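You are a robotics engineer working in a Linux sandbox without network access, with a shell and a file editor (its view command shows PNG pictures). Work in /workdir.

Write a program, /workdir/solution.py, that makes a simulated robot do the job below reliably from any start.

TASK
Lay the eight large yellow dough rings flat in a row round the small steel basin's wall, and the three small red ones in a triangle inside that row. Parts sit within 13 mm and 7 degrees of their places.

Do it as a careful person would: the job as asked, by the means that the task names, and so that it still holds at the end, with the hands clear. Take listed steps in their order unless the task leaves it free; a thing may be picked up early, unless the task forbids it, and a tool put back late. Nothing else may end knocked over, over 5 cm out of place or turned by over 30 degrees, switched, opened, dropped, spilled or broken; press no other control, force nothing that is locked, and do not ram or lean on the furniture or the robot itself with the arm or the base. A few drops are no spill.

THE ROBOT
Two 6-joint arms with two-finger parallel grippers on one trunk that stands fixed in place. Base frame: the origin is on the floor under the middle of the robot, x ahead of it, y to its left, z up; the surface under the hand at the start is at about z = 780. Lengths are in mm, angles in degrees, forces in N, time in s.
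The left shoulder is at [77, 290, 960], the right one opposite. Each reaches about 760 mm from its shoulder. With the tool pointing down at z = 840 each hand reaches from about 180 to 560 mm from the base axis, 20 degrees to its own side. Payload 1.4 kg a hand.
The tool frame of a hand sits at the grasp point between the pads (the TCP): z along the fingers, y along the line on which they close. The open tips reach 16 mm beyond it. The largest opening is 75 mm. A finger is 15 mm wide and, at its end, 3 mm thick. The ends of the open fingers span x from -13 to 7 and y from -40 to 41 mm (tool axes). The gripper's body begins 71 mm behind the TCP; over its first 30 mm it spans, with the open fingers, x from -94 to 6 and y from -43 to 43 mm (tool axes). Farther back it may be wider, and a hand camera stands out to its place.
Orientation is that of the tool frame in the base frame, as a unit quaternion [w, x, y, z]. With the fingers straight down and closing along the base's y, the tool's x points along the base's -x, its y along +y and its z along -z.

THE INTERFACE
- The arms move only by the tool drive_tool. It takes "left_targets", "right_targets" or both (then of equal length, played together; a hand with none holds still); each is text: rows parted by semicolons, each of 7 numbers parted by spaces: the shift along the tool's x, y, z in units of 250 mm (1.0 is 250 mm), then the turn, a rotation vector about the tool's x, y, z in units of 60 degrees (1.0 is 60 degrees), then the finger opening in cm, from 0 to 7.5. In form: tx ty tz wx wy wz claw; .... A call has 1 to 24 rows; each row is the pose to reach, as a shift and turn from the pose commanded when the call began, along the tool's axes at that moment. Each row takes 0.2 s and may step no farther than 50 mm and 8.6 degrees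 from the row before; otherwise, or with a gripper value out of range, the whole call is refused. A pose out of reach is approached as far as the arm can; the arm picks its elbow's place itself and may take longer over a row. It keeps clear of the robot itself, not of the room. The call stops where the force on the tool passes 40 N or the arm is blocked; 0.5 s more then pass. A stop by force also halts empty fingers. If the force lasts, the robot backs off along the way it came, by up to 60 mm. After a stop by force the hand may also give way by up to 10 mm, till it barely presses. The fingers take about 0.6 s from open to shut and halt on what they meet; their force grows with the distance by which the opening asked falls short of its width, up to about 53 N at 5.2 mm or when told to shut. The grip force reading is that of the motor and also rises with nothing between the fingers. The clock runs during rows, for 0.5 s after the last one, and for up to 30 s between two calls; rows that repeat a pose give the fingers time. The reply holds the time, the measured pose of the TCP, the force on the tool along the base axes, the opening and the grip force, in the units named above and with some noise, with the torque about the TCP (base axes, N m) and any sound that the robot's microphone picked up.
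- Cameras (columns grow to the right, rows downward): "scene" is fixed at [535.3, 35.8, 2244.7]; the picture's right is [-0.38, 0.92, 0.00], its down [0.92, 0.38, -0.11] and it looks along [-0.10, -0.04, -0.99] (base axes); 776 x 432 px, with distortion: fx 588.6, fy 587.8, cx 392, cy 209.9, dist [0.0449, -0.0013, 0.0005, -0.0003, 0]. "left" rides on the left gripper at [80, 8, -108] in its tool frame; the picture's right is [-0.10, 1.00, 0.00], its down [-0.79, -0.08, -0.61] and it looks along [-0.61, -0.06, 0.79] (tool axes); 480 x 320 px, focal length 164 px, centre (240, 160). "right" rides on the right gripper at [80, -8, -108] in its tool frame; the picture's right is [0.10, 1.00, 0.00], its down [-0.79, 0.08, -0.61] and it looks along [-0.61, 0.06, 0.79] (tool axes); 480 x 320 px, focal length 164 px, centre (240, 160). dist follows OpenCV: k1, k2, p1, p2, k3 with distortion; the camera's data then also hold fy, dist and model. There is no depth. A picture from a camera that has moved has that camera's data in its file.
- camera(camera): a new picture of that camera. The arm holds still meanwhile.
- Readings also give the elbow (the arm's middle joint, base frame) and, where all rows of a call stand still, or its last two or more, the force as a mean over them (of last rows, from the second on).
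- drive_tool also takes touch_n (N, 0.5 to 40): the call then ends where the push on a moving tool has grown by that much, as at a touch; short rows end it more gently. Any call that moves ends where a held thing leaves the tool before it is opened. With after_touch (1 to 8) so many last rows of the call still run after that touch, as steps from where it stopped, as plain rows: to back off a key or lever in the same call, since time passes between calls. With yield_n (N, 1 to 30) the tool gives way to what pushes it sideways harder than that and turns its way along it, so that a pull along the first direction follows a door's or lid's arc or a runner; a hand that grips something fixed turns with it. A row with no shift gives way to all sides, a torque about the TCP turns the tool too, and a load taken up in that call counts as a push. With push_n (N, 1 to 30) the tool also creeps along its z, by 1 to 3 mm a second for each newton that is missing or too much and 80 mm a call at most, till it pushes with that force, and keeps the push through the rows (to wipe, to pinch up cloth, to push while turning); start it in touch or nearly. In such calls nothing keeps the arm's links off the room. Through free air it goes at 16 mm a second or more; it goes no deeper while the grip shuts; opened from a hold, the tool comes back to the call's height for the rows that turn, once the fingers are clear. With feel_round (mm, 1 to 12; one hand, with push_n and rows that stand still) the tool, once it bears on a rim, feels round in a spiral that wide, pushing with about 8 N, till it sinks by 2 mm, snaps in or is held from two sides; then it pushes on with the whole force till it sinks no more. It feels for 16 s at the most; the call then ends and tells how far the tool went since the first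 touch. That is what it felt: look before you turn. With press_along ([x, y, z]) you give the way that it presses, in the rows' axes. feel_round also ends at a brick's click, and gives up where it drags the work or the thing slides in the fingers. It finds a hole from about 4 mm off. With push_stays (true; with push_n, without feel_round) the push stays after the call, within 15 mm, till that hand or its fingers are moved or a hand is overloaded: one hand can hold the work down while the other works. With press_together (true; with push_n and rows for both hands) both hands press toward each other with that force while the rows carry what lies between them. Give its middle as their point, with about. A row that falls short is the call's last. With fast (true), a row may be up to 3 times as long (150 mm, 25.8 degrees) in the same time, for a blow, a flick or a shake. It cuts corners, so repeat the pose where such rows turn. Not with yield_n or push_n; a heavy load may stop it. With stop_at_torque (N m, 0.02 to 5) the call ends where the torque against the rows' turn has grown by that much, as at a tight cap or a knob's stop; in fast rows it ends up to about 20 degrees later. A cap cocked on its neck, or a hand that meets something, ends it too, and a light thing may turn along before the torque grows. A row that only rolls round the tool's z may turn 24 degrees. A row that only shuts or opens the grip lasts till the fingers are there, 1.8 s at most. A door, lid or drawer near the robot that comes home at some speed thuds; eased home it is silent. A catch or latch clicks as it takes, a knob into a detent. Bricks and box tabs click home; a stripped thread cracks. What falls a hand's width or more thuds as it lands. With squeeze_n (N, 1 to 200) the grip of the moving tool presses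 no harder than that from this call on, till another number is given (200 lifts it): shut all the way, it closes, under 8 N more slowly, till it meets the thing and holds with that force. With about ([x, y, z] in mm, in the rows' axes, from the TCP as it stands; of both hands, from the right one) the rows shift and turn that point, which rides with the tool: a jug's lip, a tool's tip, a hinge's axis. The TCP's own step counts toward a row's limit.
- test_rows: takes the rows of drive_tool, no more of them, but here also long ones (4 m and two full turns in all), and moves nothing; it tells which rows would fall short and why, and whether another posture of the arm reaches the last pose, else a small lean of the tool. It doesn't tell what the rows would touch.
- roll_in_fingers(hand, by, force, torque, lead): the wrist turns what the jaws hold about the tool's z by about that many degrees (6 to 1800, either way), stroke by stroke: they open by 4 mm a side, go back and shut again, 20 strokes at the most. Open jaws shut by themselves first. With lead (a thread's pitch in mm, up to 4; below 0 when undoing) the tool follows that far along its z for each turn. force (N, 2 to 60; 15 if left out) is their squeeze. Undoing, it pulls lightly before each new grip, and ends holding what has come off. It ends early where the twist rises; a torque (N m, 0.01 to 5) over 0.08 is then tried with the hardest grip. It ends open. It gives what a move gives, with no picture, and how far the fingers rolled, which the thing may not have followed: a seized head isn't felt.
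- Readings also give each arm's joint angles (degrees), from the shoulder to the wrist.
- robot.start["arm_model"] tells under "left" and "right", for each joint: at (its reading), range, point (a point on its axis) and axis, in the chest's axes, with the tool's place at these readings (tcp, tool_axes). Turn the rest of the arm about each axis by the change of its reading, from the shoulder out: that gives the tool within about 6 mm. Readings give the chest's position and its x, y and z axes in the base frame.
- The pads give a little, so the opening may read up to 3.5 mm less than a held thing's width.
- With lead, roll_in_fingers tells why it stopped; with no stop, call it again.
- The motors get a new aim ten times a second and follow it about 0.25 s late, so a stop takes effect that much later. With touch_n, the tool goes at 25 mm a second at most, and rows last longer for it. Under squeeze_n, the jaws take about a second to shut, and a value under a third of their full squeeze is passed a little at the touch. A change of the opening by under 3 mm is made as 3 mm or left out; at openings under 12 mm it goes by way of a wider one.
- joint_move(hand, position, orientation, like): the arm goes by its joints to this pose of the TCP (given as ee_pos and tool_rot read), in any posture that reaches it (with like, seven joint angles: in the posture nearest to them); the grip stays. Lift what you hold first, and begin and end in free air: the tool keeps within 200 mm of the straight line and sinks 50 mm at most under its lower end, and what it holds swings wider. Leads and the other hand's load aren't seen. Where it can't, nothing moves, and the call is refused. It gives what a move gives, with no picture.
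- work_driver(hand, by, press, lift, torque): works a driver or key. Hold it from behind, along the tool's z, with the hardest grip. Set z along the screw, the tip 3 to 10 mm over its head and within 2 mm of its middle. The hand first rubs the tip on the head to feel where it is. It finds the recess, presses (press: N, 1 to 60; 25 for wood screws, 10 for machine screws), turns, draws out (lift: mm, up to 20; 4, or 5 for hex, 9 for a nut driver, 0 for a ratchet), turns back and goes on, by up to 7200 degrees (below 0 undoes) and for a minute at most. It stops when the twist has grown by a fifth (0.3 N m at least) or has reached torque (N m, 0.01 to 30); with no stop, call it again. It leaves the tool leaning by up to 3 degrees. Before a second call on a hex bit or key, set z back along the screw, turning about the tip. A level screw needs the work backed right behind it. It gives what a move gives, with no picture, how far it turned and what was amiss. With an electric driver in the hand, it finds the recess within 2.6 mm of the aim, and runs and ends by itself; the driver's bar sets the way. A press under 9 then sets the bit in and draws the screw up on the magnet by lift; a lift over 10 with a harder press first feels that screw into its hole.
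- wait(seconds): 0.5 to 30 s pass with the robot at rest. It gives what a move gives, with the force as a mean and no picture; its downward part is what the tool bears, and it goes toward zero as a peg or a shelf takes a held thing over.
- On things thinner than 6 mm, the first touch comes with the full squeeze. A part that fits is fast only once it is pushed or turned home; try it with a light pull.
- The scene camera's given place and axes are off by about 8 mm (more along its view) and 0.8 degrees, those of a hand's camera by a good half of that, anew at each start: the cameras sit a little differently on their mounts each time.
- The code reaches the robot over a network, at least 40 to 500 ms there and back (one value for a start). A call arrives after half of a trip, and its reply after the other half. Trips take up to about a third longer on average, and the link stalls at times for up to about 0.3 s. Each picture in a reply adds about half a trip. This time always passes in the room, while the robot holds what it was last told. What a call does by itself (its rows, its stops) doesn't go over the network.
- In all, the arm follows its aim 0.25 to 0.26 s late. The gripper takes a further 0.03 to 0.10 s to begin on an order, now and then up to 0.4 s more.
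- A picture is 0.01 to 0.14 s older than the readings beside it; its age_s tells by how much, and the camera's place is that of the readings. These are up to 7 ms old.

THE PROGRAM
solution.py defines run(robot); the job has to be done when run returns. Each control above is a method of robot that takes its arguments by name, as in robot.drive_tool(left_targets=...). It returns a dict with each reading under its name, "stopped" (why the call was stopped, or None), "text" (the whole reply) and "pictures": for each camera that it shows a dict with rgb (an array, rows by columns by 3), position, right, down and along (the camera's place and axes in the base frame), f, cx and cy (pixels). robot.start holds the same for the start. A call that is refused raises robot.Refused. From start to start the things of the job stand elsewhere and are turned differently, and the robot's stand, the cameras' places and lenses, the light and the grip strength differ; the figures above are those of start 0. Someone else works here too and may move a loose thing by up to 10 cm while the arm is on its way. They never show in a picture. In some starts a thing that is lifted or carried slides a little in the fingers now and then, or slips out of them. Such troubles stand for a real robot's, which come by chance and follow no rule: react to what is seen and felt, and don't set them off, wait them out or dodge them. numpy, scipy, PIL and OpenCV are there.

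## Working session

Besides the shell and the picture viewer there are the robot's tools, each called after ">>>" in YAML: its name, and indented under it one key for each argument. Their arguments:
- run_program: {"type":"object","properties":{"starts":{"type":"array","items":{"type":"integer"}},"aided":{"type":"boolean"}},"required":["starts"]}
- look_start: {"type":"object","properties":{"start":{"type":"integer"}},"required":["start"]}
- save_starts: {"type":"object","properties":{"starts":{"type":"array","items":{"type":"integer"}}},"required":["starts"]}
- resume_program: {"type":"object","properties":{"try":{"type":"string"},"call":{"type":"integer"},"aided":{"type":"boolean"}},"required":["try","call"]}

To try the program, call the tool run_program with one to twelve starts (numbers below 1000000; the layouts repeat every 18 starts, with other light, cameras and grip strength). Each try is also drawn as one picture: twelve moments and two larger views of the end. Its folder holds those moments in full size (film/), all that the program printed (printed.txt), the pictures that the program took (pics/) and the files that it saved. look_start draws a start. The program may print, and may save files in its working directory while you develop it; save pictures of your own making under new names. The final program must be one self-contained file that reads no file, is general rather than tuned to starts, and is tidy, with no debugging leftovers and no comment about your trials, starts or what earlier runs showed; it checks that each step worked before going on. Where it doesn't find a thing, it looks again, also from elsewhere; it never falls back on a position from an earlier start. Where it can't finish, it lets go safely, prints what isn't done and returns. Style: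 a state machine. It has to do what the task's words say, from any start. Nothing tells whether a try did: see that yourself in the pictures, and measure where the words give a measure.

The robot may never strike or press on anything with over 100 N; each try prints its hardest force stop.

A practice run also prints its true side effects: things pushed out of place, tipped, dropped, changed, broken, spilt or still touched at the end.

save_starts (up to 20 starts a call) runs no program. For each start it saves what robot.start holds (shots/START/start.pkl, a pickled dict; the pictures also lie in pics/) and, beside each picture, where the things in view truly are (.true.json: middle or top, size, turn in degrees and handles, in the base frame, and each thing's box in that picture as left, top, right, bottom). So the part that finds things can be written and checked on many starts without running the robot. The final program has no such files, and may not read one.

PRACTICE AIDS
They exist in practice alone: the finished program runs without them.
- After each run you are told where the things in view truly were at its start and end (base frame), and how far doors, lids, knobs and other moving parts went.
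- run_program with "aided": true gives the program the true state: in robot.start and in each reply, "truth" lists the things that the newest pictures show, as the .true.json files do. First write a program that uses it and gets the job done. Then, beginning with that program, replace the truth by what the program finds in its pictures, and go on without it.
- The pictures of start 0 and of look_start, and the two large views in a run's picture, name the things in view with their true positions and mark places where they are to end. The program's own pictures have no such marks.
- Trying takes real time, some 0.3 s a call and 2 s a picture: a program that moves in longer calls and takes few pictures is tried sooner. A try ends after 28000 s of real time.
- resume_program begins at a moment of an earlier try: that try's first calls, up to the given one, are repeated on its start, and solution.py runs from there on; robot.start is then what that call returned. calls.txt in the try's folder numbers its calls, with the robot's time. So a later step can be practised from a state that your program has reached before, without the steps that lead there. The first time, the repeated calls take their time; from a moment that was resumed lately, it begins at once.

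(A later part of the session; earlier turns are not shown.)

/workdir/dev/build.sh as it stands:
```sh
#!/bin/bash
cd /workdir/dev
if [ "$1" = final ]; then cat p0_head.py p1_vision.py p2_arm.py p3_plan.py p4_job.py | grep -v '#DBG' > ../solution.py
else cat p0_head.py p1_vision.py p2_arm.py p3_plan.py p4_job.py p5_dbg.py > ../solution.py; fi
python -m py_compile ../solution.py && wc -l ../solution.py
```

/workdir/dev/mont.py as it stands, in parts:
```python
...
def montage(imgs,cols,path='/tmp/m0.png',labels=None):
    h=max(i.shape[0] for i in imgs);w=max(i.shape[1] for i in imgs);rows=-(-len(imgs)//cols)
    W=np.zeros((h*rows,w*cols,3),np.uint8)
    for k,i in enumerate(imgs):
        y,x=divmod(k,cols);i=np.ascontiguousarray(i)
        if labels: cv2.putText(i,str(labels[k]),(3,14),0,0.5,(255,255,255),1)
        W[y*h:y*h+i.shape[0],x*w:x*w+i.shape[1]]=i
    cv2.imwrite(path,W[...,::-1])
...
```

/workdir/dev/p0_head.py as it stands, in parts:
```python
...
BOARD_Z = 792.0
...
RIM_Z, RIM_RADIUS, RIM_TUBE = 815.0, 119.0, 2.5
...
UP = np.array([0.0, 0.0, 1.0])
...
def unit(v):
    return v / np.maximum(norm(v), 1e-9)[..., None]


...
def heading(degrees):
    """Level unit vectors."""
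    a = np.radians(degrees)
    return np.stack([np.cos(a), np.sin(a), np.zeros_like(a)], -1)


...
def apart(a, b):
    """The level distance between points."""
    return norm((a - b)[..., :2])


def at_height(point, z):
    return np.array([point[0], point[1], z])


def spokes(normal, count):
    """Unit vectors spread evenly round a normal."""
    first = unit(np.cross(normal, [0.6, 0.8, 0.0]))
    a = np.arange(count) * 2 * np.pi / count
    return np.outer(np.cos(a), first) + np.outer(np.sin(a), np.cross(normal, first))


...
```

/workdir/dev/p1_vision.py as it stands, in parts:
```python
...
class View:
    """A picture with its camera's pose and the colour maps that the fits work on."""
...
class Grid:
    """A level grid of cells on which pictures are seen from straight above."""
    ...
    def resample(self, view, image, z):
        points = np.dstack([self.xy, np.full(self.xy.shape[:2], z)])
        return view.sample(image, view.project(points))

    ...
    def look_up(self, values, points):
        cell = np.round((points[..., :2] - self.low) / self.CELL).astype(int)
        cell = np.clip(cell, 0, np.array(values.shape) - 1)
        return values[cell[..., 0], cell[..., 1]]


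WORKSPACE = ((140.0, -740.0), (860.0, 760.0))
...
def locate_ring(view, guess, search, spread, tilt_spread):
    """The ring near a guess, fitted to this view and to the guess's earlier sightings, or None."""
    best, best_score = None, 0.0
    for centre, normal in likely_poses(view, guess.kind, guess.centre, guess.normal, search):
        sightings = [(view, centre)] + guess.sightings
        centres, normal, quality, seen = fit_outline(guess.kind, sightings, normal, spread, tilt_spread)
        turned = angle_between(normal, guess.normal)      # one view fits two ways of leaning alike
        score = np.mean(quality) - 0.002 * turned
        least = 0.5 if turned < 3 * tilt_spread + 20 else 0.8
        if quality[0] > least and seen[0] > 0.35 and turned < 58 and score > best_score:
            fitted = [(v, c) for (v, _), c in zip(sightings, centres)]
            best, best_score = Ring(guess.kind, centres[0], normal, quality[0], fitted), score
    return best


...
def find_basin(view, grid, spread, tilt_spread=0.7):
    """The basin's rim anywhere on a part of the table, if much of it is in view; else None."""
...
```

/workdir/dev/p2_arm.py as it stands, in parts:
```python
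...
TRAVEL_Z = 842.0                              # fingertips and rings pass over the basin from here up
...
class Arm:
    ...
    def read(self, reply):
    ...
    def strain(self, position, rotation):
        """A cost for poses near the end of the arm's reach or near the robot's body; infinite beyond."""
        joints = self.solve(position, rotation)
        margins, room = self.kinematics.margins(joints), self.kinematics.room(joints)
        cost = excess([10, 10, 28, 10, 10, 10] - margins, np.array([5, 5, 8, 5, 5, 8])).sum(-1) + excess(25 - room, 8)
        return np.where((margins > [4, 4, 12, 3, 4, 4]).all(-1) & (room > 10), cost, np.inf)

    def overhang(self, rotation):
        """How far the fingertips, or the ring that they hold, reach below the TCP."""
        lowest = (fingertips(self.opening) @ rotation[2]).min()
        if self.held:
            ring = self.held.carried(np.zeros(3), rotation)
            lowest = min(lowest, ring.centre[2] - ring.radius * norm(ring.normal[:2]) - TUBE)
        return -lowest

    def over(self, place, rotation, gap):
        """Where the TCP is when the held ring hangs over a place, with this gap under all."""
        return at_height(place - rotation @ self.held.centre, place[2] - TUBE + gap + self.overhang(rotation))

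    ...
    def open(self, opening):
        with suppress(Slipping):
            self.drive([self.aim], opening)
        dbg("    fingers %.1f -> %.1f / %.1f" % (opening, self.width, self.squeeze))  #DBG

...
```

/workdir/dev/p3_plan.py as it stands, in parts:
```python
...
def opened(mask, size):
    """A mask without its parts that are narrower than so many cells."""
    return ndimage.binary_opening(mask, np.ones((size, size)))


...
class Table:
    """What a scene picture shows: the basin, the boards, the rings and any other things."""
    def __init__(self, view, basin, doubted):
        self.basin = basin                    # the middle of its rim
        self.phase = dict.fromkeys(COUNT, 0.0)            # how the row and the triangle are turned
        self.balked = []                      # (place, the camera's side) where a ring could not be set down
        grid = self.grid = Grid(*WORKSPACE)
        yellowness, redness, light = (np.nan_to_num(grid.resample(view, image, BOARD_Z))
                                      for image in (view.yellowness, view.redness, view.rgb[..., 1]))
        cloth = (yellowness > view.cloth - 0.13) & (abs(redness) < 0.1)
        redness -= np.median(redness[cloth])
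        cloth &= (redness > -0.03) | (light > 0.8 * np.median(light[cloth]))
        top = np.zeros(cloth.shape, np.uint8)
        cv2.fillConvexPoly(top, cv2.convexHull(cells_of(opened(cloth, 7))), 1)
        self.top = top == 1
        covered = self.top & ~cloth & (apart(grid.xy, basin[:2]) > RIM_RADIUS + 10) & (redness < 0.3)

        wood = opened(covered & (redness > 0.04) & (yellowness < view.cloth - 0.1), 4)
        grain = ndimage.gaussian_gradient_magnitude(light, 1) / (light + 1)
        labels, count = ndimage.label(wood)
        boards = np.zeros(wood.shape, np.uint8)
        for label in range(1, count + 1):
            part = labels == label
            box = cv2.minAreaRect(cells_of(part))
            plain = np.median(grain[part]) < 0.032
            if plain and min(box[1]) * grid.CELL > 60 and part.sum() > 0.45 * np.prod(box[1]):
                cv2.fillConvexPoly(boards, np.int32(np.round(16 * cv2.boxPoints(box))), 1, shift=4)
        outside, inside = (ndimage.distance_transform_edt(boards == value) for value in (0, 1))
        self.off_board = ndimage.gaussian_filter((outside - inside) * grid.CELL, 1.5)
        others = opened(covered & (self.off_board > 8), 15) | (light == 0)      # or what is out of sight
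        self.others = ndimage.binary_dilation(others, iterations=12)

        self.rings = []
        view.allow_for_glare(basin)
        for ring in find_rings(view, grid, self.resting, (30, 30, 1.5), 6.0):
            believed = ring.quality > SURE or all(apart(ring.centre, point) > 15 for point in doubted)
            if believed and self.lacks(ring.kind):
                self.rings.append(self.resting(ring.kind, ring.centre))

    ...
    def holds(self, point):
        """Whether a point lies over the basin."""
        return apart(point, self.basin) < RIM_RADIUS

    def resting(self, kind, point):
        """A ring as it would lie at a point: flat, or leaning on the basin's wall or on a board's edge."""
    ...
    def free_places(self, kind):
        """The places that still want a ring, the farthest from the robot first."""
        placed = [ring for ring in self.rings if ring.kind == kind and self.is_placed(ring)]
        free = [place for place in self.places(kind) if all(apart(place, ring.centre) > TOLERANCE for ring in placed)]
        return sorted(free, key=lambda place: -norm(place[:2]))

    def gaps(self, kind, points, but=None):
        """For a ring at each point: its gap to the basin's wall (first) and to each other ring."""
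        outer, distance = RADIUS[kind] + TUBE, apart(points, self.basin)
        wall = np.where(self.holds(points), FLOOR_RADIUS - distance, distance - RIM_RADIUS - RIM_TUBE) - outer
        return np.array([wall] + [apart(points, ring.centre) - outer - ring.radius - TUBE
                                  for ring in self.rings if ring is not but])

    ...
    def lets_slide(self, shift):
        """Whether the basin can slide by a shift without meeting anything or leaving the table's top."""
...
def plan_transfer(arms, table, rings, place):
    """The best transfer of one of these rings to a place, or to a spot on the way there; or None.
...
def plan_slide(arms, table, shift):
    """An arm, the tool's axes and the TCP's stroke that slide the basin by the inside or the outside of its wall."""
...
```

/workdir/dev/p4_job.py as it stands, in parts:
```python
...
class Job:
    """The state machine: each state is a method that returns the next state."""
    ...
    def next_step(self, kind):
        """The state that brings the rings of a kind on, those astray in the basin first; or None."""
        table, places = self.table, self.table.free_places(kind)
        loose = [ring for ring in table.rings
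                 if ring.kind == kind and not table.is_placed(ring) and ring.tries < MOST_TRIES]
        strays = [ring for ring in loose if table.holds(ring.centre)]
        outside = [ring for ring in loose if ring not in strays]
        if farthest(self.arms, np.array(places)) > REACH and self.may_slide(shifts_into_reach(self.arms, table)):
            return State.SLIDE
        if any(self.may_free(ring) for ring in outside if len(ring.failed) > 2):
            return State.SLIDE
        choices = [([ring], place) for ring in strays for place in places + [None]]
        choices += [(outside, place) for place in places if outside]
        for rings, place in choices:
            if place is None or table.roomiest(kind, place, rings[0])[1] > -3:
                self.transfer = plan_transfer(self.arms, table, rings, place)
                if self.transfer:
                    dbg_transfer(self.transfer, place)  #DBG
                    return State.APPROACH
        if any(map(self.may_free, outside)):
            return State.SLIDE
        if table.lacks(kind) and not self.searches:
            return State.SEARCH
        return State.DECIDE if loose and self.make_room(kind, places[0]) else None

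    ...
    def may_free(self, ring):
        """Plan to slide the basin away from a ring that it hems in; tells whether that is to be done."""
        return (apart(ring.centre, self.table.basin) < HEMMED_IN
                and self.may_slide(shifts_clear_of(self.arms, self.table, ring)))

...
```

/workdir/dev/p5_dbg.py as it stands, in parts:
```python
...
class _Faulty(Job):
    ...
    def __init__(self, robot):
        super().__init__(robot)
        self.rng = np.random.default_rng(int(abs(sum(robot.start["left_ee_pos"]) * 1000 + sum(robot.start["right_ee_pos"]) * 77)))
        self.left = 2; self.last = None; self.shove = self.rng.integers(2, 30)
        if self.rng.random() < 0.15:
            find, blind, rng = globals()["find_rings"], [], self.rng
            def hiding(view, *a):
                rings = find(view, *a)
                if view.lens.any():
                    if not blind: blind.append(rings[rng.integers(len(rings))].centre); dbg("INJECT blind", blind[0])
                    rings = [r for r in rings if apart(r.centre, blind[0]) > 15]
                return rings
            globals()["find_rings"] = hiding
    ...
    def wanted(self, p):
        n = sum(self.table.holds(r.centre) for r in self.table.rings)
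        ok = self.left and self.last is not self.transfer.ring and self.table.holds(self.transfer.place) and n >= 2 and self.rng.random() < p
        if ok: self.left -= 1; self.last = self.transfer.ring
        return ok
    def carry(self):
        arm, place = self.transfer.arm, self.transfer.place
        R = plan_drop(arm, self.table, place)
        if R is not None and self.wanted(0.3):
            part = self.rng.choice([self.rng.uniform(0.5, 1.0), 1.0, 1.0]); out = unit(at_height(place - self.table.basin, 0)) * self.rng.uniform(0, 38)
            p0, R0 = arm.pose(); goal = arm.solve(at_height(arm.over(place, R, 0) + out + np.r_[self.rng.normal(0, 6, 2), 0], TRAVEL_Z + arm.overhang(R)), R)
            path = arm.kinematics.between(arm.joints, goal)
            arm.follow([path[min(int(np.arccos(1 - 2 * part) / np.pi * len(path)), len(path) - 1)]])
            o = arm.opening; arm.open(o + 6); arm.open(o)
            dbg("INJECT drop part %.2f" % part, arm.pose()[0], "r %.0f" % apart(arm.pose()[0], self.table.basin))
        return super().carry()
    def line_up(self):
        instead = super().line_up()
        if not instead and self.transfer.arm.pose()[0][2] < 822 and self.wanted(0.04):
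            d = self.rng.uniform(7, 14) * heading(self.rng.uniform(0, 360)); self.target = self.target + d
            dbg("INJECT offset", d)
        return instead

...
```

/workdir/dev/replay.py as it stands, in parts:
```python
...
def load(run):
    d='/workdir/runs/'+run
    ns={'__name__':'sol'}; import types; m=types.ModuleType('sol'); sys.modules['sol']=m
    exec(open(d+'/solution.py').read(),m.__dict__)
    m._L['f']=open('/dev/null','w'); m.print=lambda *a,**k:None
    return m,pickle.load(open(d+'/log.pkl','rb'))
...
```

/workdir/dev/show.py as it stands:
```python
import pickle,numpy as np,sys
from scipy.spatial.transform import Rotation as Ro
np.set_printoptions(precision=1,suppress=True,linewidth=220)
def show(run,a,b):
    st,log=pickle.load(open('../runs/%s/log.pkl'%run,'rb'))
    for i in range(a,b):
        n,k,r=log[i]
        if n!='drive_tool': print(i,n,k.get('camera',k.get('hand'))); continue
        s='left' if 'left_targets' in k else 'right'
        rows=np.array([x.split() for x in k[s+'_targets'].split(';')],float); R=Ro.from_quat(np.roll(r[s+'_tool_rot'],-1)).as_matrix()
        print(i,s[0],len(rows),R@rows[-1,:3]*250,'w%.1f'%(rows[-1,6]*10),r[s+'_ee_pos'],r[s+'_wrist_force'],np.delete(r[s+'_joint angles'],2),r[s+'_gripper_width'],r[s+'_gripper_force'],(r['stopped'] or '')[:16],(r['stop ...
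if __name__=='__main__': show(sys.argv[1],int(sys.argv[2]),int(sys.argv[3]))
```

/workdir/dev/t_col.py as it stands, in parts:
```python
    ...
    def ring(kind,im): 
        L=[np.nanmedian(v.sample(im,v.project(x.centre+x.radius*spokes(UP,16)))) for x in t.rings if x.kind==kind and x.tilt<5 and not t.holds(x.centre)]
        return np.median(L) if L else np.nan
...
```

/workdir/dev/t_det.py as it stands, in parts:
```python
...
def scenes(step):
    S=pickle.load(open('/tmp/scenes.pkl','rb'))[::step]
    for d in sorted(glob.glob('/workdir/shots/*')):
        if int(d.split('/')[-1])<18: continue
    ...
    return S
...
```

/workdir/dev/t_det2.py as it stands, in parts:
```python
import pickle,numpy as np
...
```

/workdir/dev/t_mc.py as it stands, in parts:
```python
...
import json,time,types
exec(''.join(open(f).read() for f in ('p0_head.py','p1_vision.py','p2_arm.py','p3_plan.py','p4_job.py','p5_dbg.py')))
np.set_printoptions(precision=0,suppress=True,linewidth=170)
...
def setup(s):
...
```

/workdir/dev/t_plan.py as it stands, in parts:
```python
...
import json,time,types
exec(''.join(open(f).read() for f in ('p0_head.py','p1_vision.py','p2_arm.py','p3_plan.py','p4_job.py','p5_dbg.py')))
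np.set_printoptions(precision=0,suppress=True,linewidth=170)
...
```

```bash
cd /workdir/dev; export OMP_NUM_THREADS=1; cat > t_home.py <<'E'
from rec import *
import types
exec(open('p4_job.py').read())
st,log=pickle.load(open('/workdir/runs/%s/log.pkl'%sys.argv[1],'rb'))
sc=[r for n,k,r in log if n=='camera' and k['camera']=='scene']
def table(r):
    v=View(r['pictures']['scene']); return Table(v,at_height(find_basin(v,Grid(*WORKSPACE),(30,30,1.5)).centre,RIM_Z),[])
t0,t=table(sc[1]),table(sc[-1]); job=Job(types.SimpleNamespace(start=st))
for part in (1,.85,.7,.6):
    sh=part*(t0.basin-t.basin); rim=t.basin+121.5*spokes(UP,72); sw=rim[(rim-t.basin)@sh>0]+np.multiply.outer(np.linspace(.1,1,10),sh)[:,None]; sw=sw[apart(sw,t.basin)>125]
    print(part,sh,t.lets_slide(sh),'board',t.grid.look_up(t.off_board,sw).min(),'others',t.grid.look_up(t.others,sw).sum(),plan_slide(job.arms,t,sh) is not None)
E
python t_home.py 048_start710; cat > t_mc3.py <<'E'
"""rings leaning on the wall: can they be taken?"""
from t_mc import *
for s in map(int,sys.argv[1:]):
    st,t0,off=setup(s); job=Job(types.SimpleNamespace(start=st))
    for a in job.arms: a.shift=off.copy()
    for d in (90,132):
        out=[]
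        for ang in range(0,360,45):
            t=cp.copy(t0); t.rings=list(t0.rings[1:]); r=t.resting('yellow',t.basin+d*heading(ang)); t.rings.append(r)
            if t.gaps('yellow',r.centre,r)[1:].min()<0: out.append('-'); continue
            tr=plan_transfer(job.arms,t,[r],t.free_places('yellow')[3]); job.table=t
            out.append('%s%.0f%s/s%.0f'%(tr.arm.side[0],tr.cost,'' if t.holds(tr.place) else 'b',np.degrees(np.arcsin(tr.grip.normal[0]))) if tr else 'SLIDE' if d>119 and job.may_free(r) else 'NONE')
        print(s,t.basin[:2],d,out,flush=True)
E
python t_mc3.py 3 16 & python t_mc3.py 4 17; wait
```

```text
1 [87.3 45.7  0. ] False board 38.58133731590328 others 50 False
0.85 [74.2 38.8  0. ] False board 44.27961347520764 others 51 False
0.7 [61.1 32.   0. ] False board 50.1163342384995 others 53 False
0.6 [52.4 27.4  0. ] False board 54.41429015843757 others 54 False
4 [ 397. -134.] 90 ['r2/s25', 'r2/s25', 'r2/s25', 'r2/s25', 'r1/s-15', 'r2/s-15', 'r1/s-15', 'r2/s25']
3 [ 426. -158.] 90 ['r2/s25', 'r2/s25', 'r1/s-15', 'r2/s25', 'r2/s-20', 'r2/s-20', 'r1/s-15', 'r2/s25']
3 [ 426. -158.] 132 ['SLIDE', 'l23b/s45', 'l11b/s-25', 'r3/s-15', 'r8/s40', 'r9/s35', 'r3/s-20', 'r14/s-45']
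16 [ 450. -158.] 90 ['r2/s25', 'r2/s25', 'r1/s-15', 'r2/s25', 'r2/s-25', 'r3/s-25', 'r1/s-15', 'r2/s25']
4 [ 397. -134.] 132 ['SLIDE', 'l18b/s-35', 'r13/s-45', 'r5/s-30', 'r13/s45', 'r9/s35', 'r3/s-20', 'r11/s-35']
17 [ 362. -152.] 90 ['r3/s-15', 'l3/s25', 'r2/s-15', 'r2/s-15', 'r1/s-15', 'r2/s-15', 'r1/s-15', 'r2/s-15']
16 [ 450. -158.] 132 ['SLIDE', 'SLIDE', '-', 'r3/s-20', 'r8/s35', 'r9/s35', '-', 'SLIDE']
17 [ 362. -152.] 132 ['SLIDE', 'l8/s-30', '-', 'l8/s40', 'SLIDE', 'r12/s40', 'r3/s-20', 'r7/s-30']
```

```bash
cd /workdir/dev; export OMP_NUM_THREADS=1; cat >> t_home.py <<'E'
ims=[]
for tt,r in ((t0,sc[1]),(t,sc[-1])):
    v=View(r['pictures']['scene']); im=np.dstack([np.nan_to_num(tt.grid.resample(v,v.rgb[...,i],BOARD_Z)) for i in range(3)]).astype(np.uint8)
    e=tt.others&~ndimage.binary_erosion(tt.others); im[e]=(255,0,255); im[abs(tt.off_board)<1]=(0,255,255); ims.append(np.ascontiguousarray(im[::-1,::-1]))
montage(ims,2)
E
python t_home.py 048_start710 >/dev/null; grep -c "slide None" ../runs/04[4-8]*/dbg.txt | grep -v ":0"
```

```text
../runs/048_start710/dbg.txt:1
```

View /tmp/m0.png

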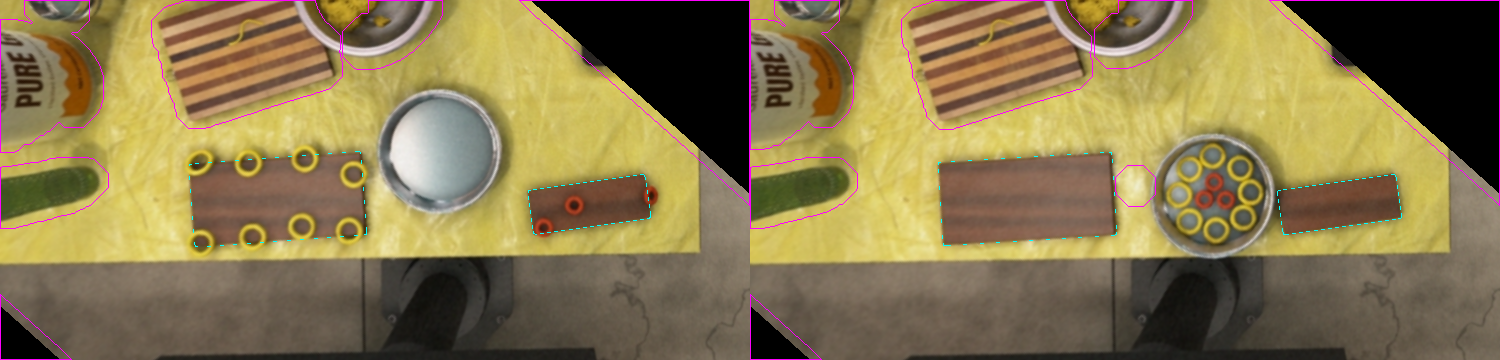

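```bash
cd /workdir/dev; export OMP_NUM_THREADS=1; cat > t_glare.py <<'E'
from rec import *
S=pickle.load(open('/tmp/scenes.pkl','rb')); seen=set(); L=[]
for run,i,pic,T in S[::-1]:
    if run not in seen: seen.add(run); L.append((run,pic))
st,log=pickle.load(open('/workdir/runs/048_start710/log.pkl','rb')); L=[('710',[r for n,k,r in log if n=='camera' and k['camera']=='scene'][-1]['pictures']['scene'])]+L
for run,pic in L[:45]:
    v=View(pic); rim=find_basin(v,Grid(*WORKSPACE),(30,30,1.5))
    if not rim: continue
    t=Table(v,at_height(rim.centre,RIM_Z),[]); core=ndimage.binary_erosion(t.others,iterations=13,border_value=1)
    Y,G=(np.nan_to_num(t.grid.resample(v,im,BOARD_Z)) for im in (v.yellowness,v.rgb[...,1])); med=np.median(G[Y>v.cloth-.05])
    lab,n=ndimage.label(core); out=[]
    for l in range(1,n+1):
        m=lab==l
        if 50<m.sum()<2500 and (G[m]>0).all(): out.append('%s n%d y%.2f/%.2f g%.2f'%(t.grid.xy[m].mean(0).round(),m.sum(),np.median(Y[m])/v.cloth,np.percentile(Y[m],5)/v.cloth,np.median(G[m])/med))
    print(run,out)
E
python t_glare.py | cut -c1-220 | grep -v "\[\]$"
```

```text
710 ['[487. -12.] n238 y0.51/0.34 g1.22']
045_start255 ['[819. 621.] n2222 y0.31/0.13 g0.58']
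045_start250 ['[828. 604.] n1510 y0.14/-0.04 g0.49']
045_start248 ['[410. 721.] n1198 y0.99/0.87 g0.48']
044_start233 ['[350. 636.] n2337 y0.92/0.78 g0.52']
044_start228 ['[ 830. -486.] n2446 y0.01/-0.07 g0.21']
044_start227 ['[502. 714.] n1311 y0.81/0.71 g0.50', '[651. 736.] n458 y0.47/0.36 g0.83', '[768. 736.] n456 y0.34/0.18 g0.70']
044_start222 ['[339. 714.] n1514 y0.81/0.72 g0.48']
044_start221 ['[463. 696.] n2097 y1.02/0.87 g0.44', '[451.  37.] n196 y0.52/0.39 g1.25']
044_start218 ['[389. 432.] n719 y0.44/0.30 g1.22']
044_start217 ['[577. 702.] n1876 y0.95/0.77 g0.48', '[726. 689.] n1264 y0.57/0.43 g0.75', '[831. 448.] n1286 y0.41/-0.01 g0.56', '[845.  92.] n294 y-0.28/-0.40 g0.83']
043_start1 ['[554. 715.] n1376 y0.94/0.83 g0.48', '[835.  75.] n1450 y0.04/-0.16 g0.60']
042_start6 ['[350. 718.] n1635 y0.88/0.73 g0.56']
042_start2 ['[814. -36.] n1819 y0.01/-0.17 g0.67']
042_start17 ['[837. 300.] n1004 y-0.11/-0.15 g0.98']
042_start13 ['[236. 557.] n182 y0.53/0.48 g1.29', '[389. 731.] n773 y0.83/0.73 g0.58']
042_start1 ['[554. 715.] n1392 y0.94/0.83 g0.49', '[717. 708.] n1322 y0.64/0.47 g0.74', '[835.  75.] n1457 y0.03/-0.16 g0.60']
```

```bash
cd /workdir/dev; export OMP_NUM_THREADS=1; python - <<'E'
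def sub(f,a,b):
    s=open(f).read(); assert s.count(a)==1,(f,a,s.count(a)); open(f,'w').write(s.replace(a,b))
sub('p3_plan.py','''        cloth &= (redness > -0.03) | (light > 0.8 * np.median(light[cloth]))
''','''        shade = light / np.median(light[cloth])
        cloth &= (redness > -0.03) | (shade > 0.8)
''')
sub('p3_plan.py','''        others = opened(covered & (self.off_board > 8), 15) | (light == 0)      # or what is out of sight
''','''        glare = (shade > 1.1) & (yellowness > 0.35 * view.cloth) & (redness < 0.03)
        others = opened(covered & ~glare & (self.off_board > 8), 15) | (light == 0)       # or what is out of sight
''')
E
python t_home.py 048_start710; python t_glare.py | cut -c1-220 | grep -v "\[\]$" | head -12;  (python t_det.py 0 2 3 & python t_det.py 1 2 3; wait; python t_det2.py) 2>&1 | cut -c1-230
```

```text
1 [87.3 45.7  0. ] True board 38.58133731590328 others 0 True
0.85 [74.2 38.8  0. ] True board 44.27961347520764 others 0 True
0.7 [61.1 32.   0. ] True board 50.1163342384995 others 0 True
0.6 [52.4 27.4  0. ] True board 54.41429015843757 others 0 True
045_start255 ['[819. 621.] n2222 y0.31/0.13 g0.58']
045_start250 ['[828. 604.] n1510 y0.14/-0.04 g0.49']
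045_start248 ['[410. 721.] n1198 y0.99/0.87 g0.48']
044_start233 ['[350. 636.] n2337 y0.92/0.78 g0.52']
044_start228 ['[ 830. -486.] n2446 y0.01/-0.07 g0.21']
044_start227 ['[502. 714.] n1311 y0.81/0.71 g0.50', '[651. 736.] n458 y0.47/0.36 g0.83', '[768. 736.] n456 y0.34/0.18 g0.70']
044_start222 ['[339. 714.] n1514 y0.81/0.72 g0.48']
044_start221 ['[463. 696.] n2097 y1.02/0.87 g0.44']
044_start217 ['[577. 702.] n1876 y0.95/0.77 g0.48', '[726. 689.] n1264 y0.57/0.43 g0.75', '[831. 448.] n1286 y0.41/-0.01 g0.56', '[845.  92.] n294 y-0.28/-0.40 g0.83']
043_start1 ['[554. 715.] n1376 y0.94/0.83 g0.48', '[835.  75.] n1450 y0.04/-0.16 g0.60']
042_start6 ['[350. 718.] n1635 y0.88/0.73 g0.56']
042_start2 ['[814. -36.] n1819 y0.01/-0.17 g0.67']
yellow board 964 missed 6 blob only 0 q pct [0.53 0.68 0.87] err [0.49 1.25 2.84] ['shot291', 'shot507', 'shot543', 'shot615']
yellow lean 291 missed 3 blob only 0 q pct [0.5  0.68 0.78] err [0.78 1.89 3.3 ] ['shot471', 'shot543', 'shot615']
yellow cloth 14 missed 0 blob only 0 q pct [0.71 0.71 0.73] err [0.68 1.29 1.37] []
yellow basin 1323 missed 20 blob only 0 q pct [0.72 0.83 0.91] err [0.46 1.1  2.2 ] ['2_start1']
yellow FALSE 6 missed 0 blob only 3 q pct [0.5  0.5  0.51] err [0. 0. 0.] ['2_start1', '_start15', 'shot273', 'start250', 'start255']
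red board 550 missed 2 blob only 0 q pct [0.53 0.73 0.86] err [0.57 1.32 2.71] ['2_start2']
red lean 244 missed 0 blob only 8 q pct [0.51 0.64 0.83] err [0.74 3.46 5.17] []
red cloth 43 missed 0 blob only 0 q pct [0.86 0.9  0.94] err [0.41 0.86 0.99] []
red basin 135 missed 0 blob only 0 q pct [0.77 0.85 0.96] err [0.45 0.68 0.74] []
red FALSE 97 missed 0 blob only 77 q pct [0.51 0.51 0.6 ] err [0. 0. 0.] ['2_start1', '2_start3', '2_start4', '3_start1', '3_start4', '_start13', 'shot327', 'shot363', 'shot381', 'shot399', 'shot435', 'shot525', 'start217', 'start
```

View /tmp/m0.png

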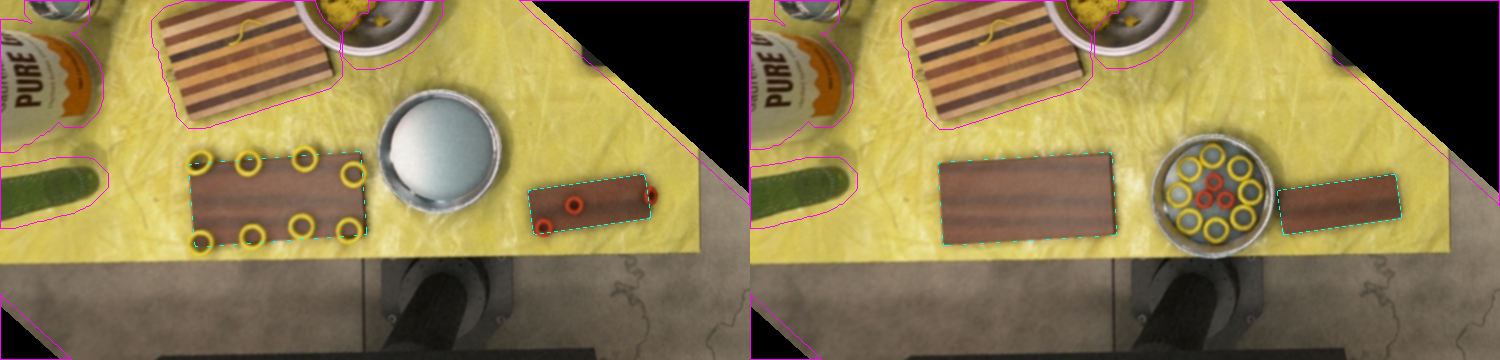

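```bash
cd /workdir/dev; export OMP_NUM_THREADS=1; python - <<'E'
def sub(f,a,b):
    s=open(f).read(); assert s.count(a)==1,(f,a,s.count(a)); open(f,'w').write(s.replace(a,b))
sub('p1_vision.py','''        score = np.mean(quality) - 0.002 * turned
        least = 0.5 if turned < 3 * tilt_spread + 20 else 0.8
        if quality[0] > least and seen[0] > 0.35 and turned < 58 and score > best_score:
''','''        quality = np.array(quality) - 0.3 * (turned > 3 * tilt_spread + 20)
        score = quality.mean() - 0.002 * turned
        if quality[0] > 0.5 and seen[0] > 0.35 and turned < 58 and score > best_score:
''')
E
cd ../runs; for r in 702 704; do grep -n -B9 -A5 "== RECOVER" 048_start$r/dbg.txt | cut -c1-190; done; grep -n "INJECT\|NONE\|== SEARCH\|== INSPECT\|slide\|LAYERR.*tilt [1-9][0-9]" 048_start711/dbg.txt | cut -c1-150 | head -50
```

```text
294-  hover d [-6.3  1.3 -2.6] tilt 3 dir 83 q 0.88 guess tilt 0 dir 0 true d [-0.4  0.9  0. ] tilt 0
295-== GRASP t=544 call=276
296-  low 26 miss [-1.6 -0.6  1.1] d [ 0.1  1.5 -0.1] tilt 3 dir 74 q 0.88 guess tilt 0 dir 0 true d [-0.4  0.9  0. ] tilt 0
297-  low 13 miss [-1.3 -0.6  1.3] d [-0.2  0.3 -0.1] tilt 3 dir 66 q 0.85 guess tilt 0 dir 0 true d [-0.4  0.9  0. ] tilt 0
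298-  STOPPED drive_tool stopped in row 7 (right hand): the force on the tool changed by as much as was asked; the 
299-    stop at 3.5
300-  down [-0.  -0.2 -3.5] True bend 31
301-    fingers 55.9 -> 55.9 / 0.1
302-    fingers 69.4 -> 69.1 / 0.1
303:== RECOVER t=556 call=285
304-== SURVEY t=557 call=286
305-  table [ 541.1 -175.8] 11 placed 4 phase {'yellow': 0, 'red': 0} basin err [ 0.1 -1.1] TRUE r73.6/a-47/z789.0/t0 r76.0/a1/z789.0/t0 r76.1/a-92/z789.0/t0 r75.0/a46/z789.0/t0
306-   in basin r73.3/a-48 r75.9/a-93 r74.9/a46 r75.5/a-0
307-== DECIDE t=567 call=290
308-  transfer right yellow [384.9 124.5 797. ] tilt 0 -> [ 541.1 -100.8  789. ]  cost 5.5 slant -15 wrist [-20.1  -0.8  -0.9] tries 2
121-== GRASP t=270 call=142
122-  low 26 miss [-0.4 -0.9  0.4] d [-1.6 -0.8  2.7] tilt 14 dir 112 q 0.93 guess tilt 0 dir 0 true d [-0.2  0.5  0. ] tilt 0
123-  low 13 miss [ 1.1  0.8 -1.1] d [ 0.2 -0.8 -1.2] tilt 6 dir 166 q 0.92 guess tilt 0 dir 0 true d [-0.2  0.5  0. ] tilt 0
124-  down [ 0.2  1.8 -2.6] True bend 26
125-    fingers 55.9 -> 56.3 / 0.0
126-    fingers 54.2 -> 53.4 / 0.9
127-    fingers 51.3 -> 50.5 / 0.7
128-  held [-1.   0.  12.7] [35.  0.] -> d [-0.8 -0.8  1.3] [-5.1 -9.6] q 0.91 sq 0.7 w 50.5 exp tilt 1 true d [-4.7 -2.7  3.7] tilt 1
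129-== CARRY t=283 call=154
130:== RECOVER t=287 call=155
131-== CARRY t=289 call=156
132-  drop wrist [  -9.2   32.6 -110.1] closing vs radial -85 back vs inward 5 ring tilt 0 clear wall 97.3 rings 20.7
133-  held [-1.   0.  12.7] [35.  0.] -> d [-0.3 -0.4  1.5] [-32.5  -3.7] q 0.87 sq 0.9 w 50.5 exp tilt 3 true d [-4.2 -2.5  4.5] tilt 29
134-  rim None None
135-  near [2.1 3.  0.2] q0.9 [0.9 3.8 1.4] q0.9
36:  slide ('right', array([-79.2, -21.2,   3. ]), array([-67.6, -18.1,   0. ]))
231:INJECT drop part 1.00 [570.9 -97.9 859.6] r 85
233:  held [-1.   0.  11.9] [15.  0.] -> NONE sq 0.0 w 49.3 exp tilt 5 true d [-72.2  26.5  36.9] tilt 0
239:  held [-1.   0.  11.9] [15.  0.] -> NONE sq 0.1 w 49.3 exp tilt 5 true d [-62.5  28.    5.5] tilt 0
401:  held [-1.  -0.  11.9] [15.  0.] -> NONE sq 0.0 w 58.3 exp tilt 1 true d [-14.3   0.2  50.1] tilt 0
404:  held [-1.  -0.  11.9] [15.  0.] -> NONE sq 0.0 w 58.3 exp tilt 5 true d [-58.4  32.3  50.7] tilt 0
560:  held [-1.   0.  11.3] [5. 0.] -> NONE sq 0.1 w 50.0 exp tilt 0 true d [-7.  -0.4 50.1] tilt 0
623:INJECT drop part 1.00 [ 510.6 -120.3  860.7] r 83
625:  held [-1.   0.  12.9] [-20.   0.] -> NONE sq 0.1 w 50.0 exp tilt 5 true d [17.5  1.5 58.1] tilt 0
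636:  held [-1.   0.  12.9] [-20.   0.] -> NONE sq 0.0 w 50.0 exp tilt 5 true d [ 5.6  2.3 15.3] tilt 0
897:  low 26 miss [ 0.1  0.7 -0.9] NONE guess tilt 0 dir 0 true d [ 0.1 10.1  0. ] tilt 0
898:  low 13 miss [ 0.1  1.6 -1.6] NONE guess tilt 0 dir 0 true d [ 0.1 10.1  0. ] tilt 0
907:  hover NONE guess tilt 0 dir 0 true d [ 0.2 10.1  0. ] tilt 0
909:  hover NONE guess tilt 0 dir 0 true d [ 0.2 10.1  0. ] tilt 0
934:  held [-1.  0. 12.] [-10.   0.] -> NONE sq 0.2 w 33.5 exp tilt 1 true d [ 9.   1.3 52.5] tilt 0
940:  slide ('right', array([-47. ,  67.2,   3. ]), array([-40.2,  57.3,   0. ]))
948:  slide ('right', array([-126.1,  -88.3,    3. ]), array([42.6, 29.8,  0. ]))
```

```bash
cd /workdir/dev; python show.py 048_start704 150 160 | cut -c1-330; cd ../runs; sed -n '114,122p;135,152p' 048_start704/dbg.txt | cut -c1-200; echo; sed -n '388,404p;548,562p;888,950p' 048_start711/dbg.txt | cut -c1-200
```

```text
150 r 1 [0. 0. 0.] w54.2 [438.6, 131.6, 810.3] [2.0, 1.1, 0.0] [ 36.1  69.7  46.9  53.8  56.9 109.7] 53.4 0.9   []
151 r 1 [0. 0. 0.] w51.3 [439.1, 131.3, 810.3] [2.2, 1.9, -0.3] [ 36.1  69.7  46.8  53.8  56.9 109.7] 50.5 0.7   []
152 r 6 [ 2.4  1.4 69.1] w50.5 [440.6, 131.4, 860.8] [-0.3, -1.1, -2.6] [ 36.   66.4  41.8  61.7  56.8 109.6] 50.5 0.7   []
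153 camera right
154 r 16 [  28.6 -257.3   36.3] w50.5 [565.9, -87.9, 836.2] [5.4, 1.4, -0.4] [ 12.9  73.7  25.5  80.3  71.1 107.9] 50.5 1.0   []
155 r 6 [-0.4 -0.5 27. ] w50.5 [566.3, -88.4, 868.0] [-4.4, -0.4, -1.7] [ 12.9  64.3  37.3  73.9  71.2 107.8] 50.5 1.2   []
156 r 15 [-222.2  158.6   24.7] w50.5 [426.5, 131.2, 840.8] [-5.4, -4.2, -0.3] [ 37.   67.5  43.2  62.6  57.7 110.5] 50.5 0.9   []
157 camera right
158 r 6 [  8.8 -10.8 -14.4] w50.5 [436.4, 129.3, 836.6] [-0.4, -0.4, 1.5] [ 36.2  67.7  44.2  59.6  57.7 110.1] 50.5 1.0   []
159 camera right
  table [ 477.8 -159.8] 11 placed 2 phase {'yellow': 0, 'red': 0} basin err [0.7 0.1] TRUE r76.0/a1/z789.0/t0 r75.9/a-50/z789.0/t0
   in basin r74.8/a-50 r74.9/a0
== DECIDE t=252 call=137
  transfer right yellow [404.8 143.5 797. ] tilt 0 -> [ 530.9 -106.7  789. ]  cost 8.1 slant 35 wrist [  -8.8   32.5 -109.7] tries 0
== APPROACH t=252 call=137
    fingers 69.4 -> 69.3 / 0.0
  hover d [2.5 3.4 4.8] tilt 13 dir 111 q 0.95 guess tilt 0 dir 0 true d [-0.2  0.5  0. ] tilt 0
== GRASP t=270 call=142
  low 26 miss [-0.4 -0.9  0.4] d [-1.6 -0.8  2.7] tilt 14 dir 112 q 0.93 guess tilt 0 dir 0 true d [-0.2  0.5  0. ] tilt 0
  near [2.1 3.  0.2] q0.9 [0.9 3.8 1.4] q0.9
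  target [0. 0. 0.] gap 30.4
== LAY t=293 call=158
  low 26 miss [-1.5 -2.9 -3.8]
  held [-1.   0.  12.7] [35.  0.] -> d [-0.5 -0.4  1.6] [-32.3  -3.5] q 0.87 sq 1.0 w 50.5 exp tilt 1 true d [-4.1 -0.3  4. ] tilt 30
  rim None None
  near [-0.7  2.2  0.1] q0.9 [-1.4  2.4  1.2] q0.9
  target [0. 0. 0.] gap 29.0
  low 13 miss [-2.6 -3.5 -6. ]
  held [-1.   0.  12.7] [35.  0.] -> d [-0.6 -0.5  1.4] [-33.5  -2.1] q 0.85 sq 0.8 w 50.5 exp tilt 1 true d [-3.9  0.7  4.4] tilt 30
  rim None None
  near [-0.9  2.   0.1] q0.9 [-1.6  2.1  1.4] q0.9
  target [0. 0. 0.] gap 28.7
  laid [-1.6 -1.7 -5.2] False bend 28
    fingers 57.4 -> 57.4 / 0.0
== SURVEY t=305 call=167
  LAYERR yellow board [-2.5 -3.6 -1.7] tilt 0 basin moved 0.0
  table [ 477.9 -159.8] 11 placed 2 phase {'yellow': 0, 'red': 0} basin err [0.8 0.1] TRUE r76.0/a1/z789.0/t0 r75.9/a-50/z789.0/t0

== APPROACH t=688 call=356
    fingers 69.4 -> 69.8 / 0.1
  hover d [-2.7  1.1 -3.7] tilt 7 dir -158 q 0.92 guess tilt 0 dir 0 true d [ 0.3 -0.5  0. ] tilt 0
== GRASP t=706 call=361
  low 26 miss [ 0.8 -0.2  1.4] d [ 0.  -0.9 -1.3] tilt 6 dir -130 q 0.92 guess tilt 0 dir 0 true d [ 0.3 -0.5  0. ] tilt 0
  low 13 miss [-0.3 -0.4  1.4] d [ 0.4 -0.3  0.1] tilt 4 dir -144 q 0.87 guess tilt 0 dir 0 true d [ 0.3 -0.5  0. ] tilt 0
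  STOPPED drive_tool stopped in row 8 (right hand): the force on the tool changed by as much as was asked; the 
    stop at 3.0
  down [ 0.8 -2.1 -2.9] True bend 32
    fingers 55.5 -> 55.8 / 0.0
    fingers 53.7 -> 52.9 / 0.3
    fingers 50.8 -> 60.5 / 0.1
    fingers 58.4 -> 58.3 / 0.1
  held [-1.  -0.  11.9] [15.  0.] -> NONE sq 0.0 w 58.3 exp tilt 1 true d [-14.3   0.2  50.1] tilt 0
== CARRY t=720 call=373
  drop wrist [  -3.7   11.1 -109.6] closing vs radial -59 back vs inward 31 ring tilt 5 clear wall 6.4 rings 6.2
  held [-1.  -0.  11.9] [15.  0.] -> NONE sq 0.0 w 58.3 exp tilt 5 true d [-58.4  32.3  50.7] tilt 0
  transfer left yellow [546.  214.5 797. ] tilt 0 -> [452.  52. 797.] RELAY cost 7.6 slant 5 wrist [  2.1  -2.3 109. ] tries 0
== APPROACH t=960 call=498
    fingers 69.4 -> 69.1 / 0.1
  hover d [1.4 1.4 0.2] tilt 4 dir 53 q 0.93 guess tilt 0 dir 0 true d [ 0.4 -0.3  0. ] tilt 0
== GRASP t=974 call=502
  low 26 miss [-0.6  1.   1.6] d [-1.4 -1.5  0.2] tilt 5 dir 48 q 0.86 guess tilt 0 dir 0 true d [ 0.4 -0.3  0. ] tilt 0
  low 13 miss [1.1 2.5 0.2] d [0.1 0.4 0.1] tilt 4 dir 46 q 0.82 guess tilt 0 dir 0 true d [ 0.4 -0.3  0. ] tilt 0
  down [-0.9 -0.8  1.2] True bend 37
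    fingers 55.1 -> 55.1 / 0.1
    fingers 53.0 -> 52.6 / 0.8
    fingers 50.5 -> 50.0 / 0.5
  STOPPED drive_tool stopped in row 6 (left hand): the held thing left the tool; the commanded pose is now the 
  held [-1.   0.  11.3] [5. 0.] -> NONE sq 0.1 w 50.0 exp tilt 0 true d [-7.  -0.4 50.1] tilt 0
    fingers 69.4 -> 69.1 / 0.1
== SURVEY t=994 call=518
  LAYERR red basin [ 3.1 -3.7  0. ] tilt 0 basin moved 0.2
  table [ 520.9 -202.9] 11 placed 10 phase {'yellow': -37, 'red': 0} basin err [0.1 2.7] TRUE r74.8/a52/z789.0/t0 r68.6/a-37/z789.0/t0 r76.0/a-81/z789.0/t0 r73.8/a9/z789.0/t0 r75.0/a-127/z789.0/t0 r73
   in basin r77.2/a-126 r77.0/a142 r69.1/a-37 r77.2/a-81 r74.9/a-171 r73.8/a53 r73.2/a9 r76.1/a95 r24.9/a-11 r28.5/a-116
== DECIDE t=1493 call=785
  transfer right red [ 535.9 -348.1  797. ] tilt 0 -> [ 508.2 -180.8  789. ]  cost 0.0 slant 0 wrist [ -1.1   1.6 -89.1] tries 0
== APPROACH t=1493 call=785
    fingers 53.4 -> 53.3 / 0.0
  hover d [-1.7  9.6 -4.1] tilt 6 dir -32 q 0.55 guess tilt 0 dir 0 true d [ 0.1 10.1  0. ] tilt 0
== GRASP t=1507 call=789
  low 26 miss [ 0.1  0.7 -0.9] NONE guess tilt 0 dir 0 true d [ 0.1 10.1  0. ] tilt 0
  low 13 miss [ 0.1  1.6 -1.6] NONE guess tilt 0 dir 0 true d [ 0.1 10.1  0. ] tilt 0
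    fingers 53.4 -> 53.3 / 0.0
== SURVEY t=1513 call=795
  table [ 520.9 -202.9] 11 placed 10 phase {'yellow': -37, 'red': 0} basin err [0.1 2.7] TRUE r74.8/a52/z789.0/t0 r68.6/a-37/z789.0/t0 r76.0/a-81/z789.0/t0 r73.8/a9/z789.0/t0 r75.0/a-127/z789.0/t0 r73
   in basin r77.2/a-126 r77.0/a142 r69.1/a-37 r74.9/a-171 r77.2/a-81 r73.9/a53 r73.4/a8 r76.0/a96 r28.5/a-116 r24.9/a-11
== DECIDE t=1521 call=799
  transfer right red [ 535.8 -348.1  797. ] tilt 0 -> [ 508.2 -180.8  789. ]  cost 0.1 slant -5 wrist [ -3.6  -2.7 -61.4] tries 1
== APPROACH t=1521 call=799
    fingers 53.4 -> 53.3 / 0.1
  hover NONE guess tilt 0 dir 0 true d [ 0.2 10.1  0. ] tilt 0
right seen 2 rim None pairs 2 tips [2, 3] mount [-9.2  2.3  8.8] offsets [ 1.1  0.6  0.2  0.3  1.6 -2.2] [ -0.4 -15.7   2.9]
  hover NONE guess tilt 0 dir 0 true d [ 0.2 10.1  0. ] tilt 0
== SURVEY t=1535 call=805
  table [ 520.9 -202.9] 11 placed 10 phase {'yellow': -37, 'red': 0} basin err [0.1 2.7] TRUE r74.8/a52/z789.0/t0 r68.6/a-37/z789.0/t0 r76.0/a-81/z789.0/t0 r73.8/a9/z789.0/t0 r75.0/a-127/z789.0/t0 r73
   in basin r77.2/a-126 r76.9/a142 r69.1/a-37 r77.2/a-81 r74.9/a-171 r73.9/a53 r73.4/a8 r76.0/a96 r24.9/a-11 r28.5/a-116
== DECIDE t=1541 call=808
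  transfer right red [ 535.8 -348.1  797. ] tilt 0 -> [ 508.1 -180.8  789. ]  cost 0.3 slant -10 wrist [ 0.4 11.4 96.5] tries 2
== APPROACH t=1541 call=808
    fingers 53.4 -> 53.3 / 0.0
  hover d [-1.5 16.9 -6.8] tilt 8 dir 93 q 0.60 guess tilt 0 dir 0 true d [ 0.2 10.1  0. ] tilt 0
== GRASP t=1555 call=812
  low 26 miss [0.1 1.  2.8] d [ 0.3 -0.1 -1.7] tilt 9 dir 76 q 0.65 guess tilt 0 dir 0 true d [ 0.2 10.1  0. ] tilt 0
  low 13 miss [-1.4 -1.3 -1.2] d [-0.1  2.1 -3.7] tilt 8 dir 69 q 0.65 guess tilt 0 dir 0 true d [ 0.2 10.1  0. ] tilt 0
  STOPPED drive_tool stopped in row 7 (right hand): the force on the tool changed by as much as was asked; the 
    stop at 10.7
  STOPPED drive_tool stopped in row 5 (right hand): the force on the tool changed by as much as was asked; the 
    stop at 7.6
  STOPPED drive_tool stopped in row 5 (right hand): the force on the tool changed by as much as was asked; the 
    stop at 6.2
  STOPPED drive_tool stopped in row 4 (right hand): the force on the tool changed by as much as was asked; the 
    stop at 6.2
  down [ 1.3 -0.  -6.5] True bend 43
    fingers 39.7 -> 40.3 / 0.6
    fingers 38.2 -> 37.4 / 1.2
    fingers 35.3 -> 36.4 / 0.1
    fingers 34.3 -> 33.5 / 0.3
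  held [-1.  0. 12.] [-10.   0.] -> NONE sq 0.2 w 33.5 exp tilt 1 true d [ 9.   1.3 52.5] tilt 0
    fingers 53.4 -> 53.6 / 0.0
== SURVEY t=1582 call=833
  table [ 521.7 -201.7] 11 placed 10 phase {'yellow': -37, 'red': 0} basin err [0.9 1.9] TRUE r74.8/a52/z789.0/t0 r69.4/a-36/z789.0/t0 r76.1/a-80/z789.0/t0 r74.8/a8/z789.0/t0 r75.2/a-126/z789.0/t0 r73
   in basin r76.6/a143 r77.5/a-81 r73.7/a53 r69.3/a-37 r77.5/a-125 r75.0/a-169 r73.1/a9 r75.8/a96 r28.5/a-116 r25.0/a-11
== DECIDE t=1590 call=837
  slide ('right', array([-47. ,  67.2,   3. ]), array([-40.2,  57.3,   0. ]))
== SLIDE t=1590 call=837
    fingers 60.0 -> 59.4 / 0.0
  rim [-0.  -3.  -3.9]
== SURVEY t=1615 call=846
  table [ 497.8 -167.2] 11 placed 10 phase {'yellow': -37, 'red': 0} basin err [0.3 2.4] TRUE r75.0/a53/z789.0/t0 r70.2/a-36/z789.0/t0 r76.3/a-79/z789.0/t0 r75.0/a9/z789.0/t0 r74.6/a-125/z789.0/t0 r73
   in basin r77.1/a-125 r73.7/a54 r69.9/a-36 r76.0/a97 r77.6/a-80 r73.6/a9 r76.2/a143 r74.6/a-169 r28.8/a-114 r25.4/a-11
== DECIDE t=1623 call=850
  slide ('right', array([-126.1,  -88.3,    3. ]), array([42.6, 29.8,  0. ]))
== SLIDE t=1623 call=850
    fingers 60.0 -> 59.4 / 0.0
```

```bash
cd /workdir/dev; export OMP_NUM_THREADS=1; python - <<'E'
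def sub(f,a,b):
    s=open(f).read(); assert s.count(a)==1,(f,a,s.count(a)); open(f,'w').write(s.replace(a,b))
sub('p4_job.py','if len(ring.failed) > 2):','if len(ring.failed) > 1):')
sub('p5_dbg.py','''        if R is not None and self.wanted(0.3):
            part = self.rng.choice([self.rng.uniform(0.5, 1.0), 1.0, 1.0]); out = unit(at_height(place - self.table.basin, 0)) * self.rng.uniform(0, 38)
''','''        out = unit(at_height(place - self.table.basin, 0)) * self.rng.choice([self.rng.uniform(12, 32), self.rng.uniform(42, 62)])
        if R is not None and np.isfinite(arm.strain(at_height(arm.over(place, R, 0) + 1.2 * out, TRAVEL_Z + arm.overhang(R)), R)) and self.wanted(0.4):
            part = 1.0
''')
sub('p5_dbg.py','self.rng.normal(0, 6, 2)','self.rng.normal(0, 2, 2)')
sub('p5_dbg.py','self.rng.integers(2, 30)\n        if self.rng.random() < 0.15:','99\n        if False:')
sub('p5_dbg.py','self.wanted(0.04)','self.wanted(0.0)')
E
./build.sh; python t_plan.py 8 2>&1 | tail -3 | cut -c1-400
```

```text
1975 ../solution.py
8 [ 565. -131.] edge 349 placed 11 8s [True, True] SLIDEr[-55. -20.] R2 R7 R6 lw7 R3 lw8 R4 lw7 R3 L3 L21[5,3] R1 R0 R2 SLIDEr[56. 21.]
```

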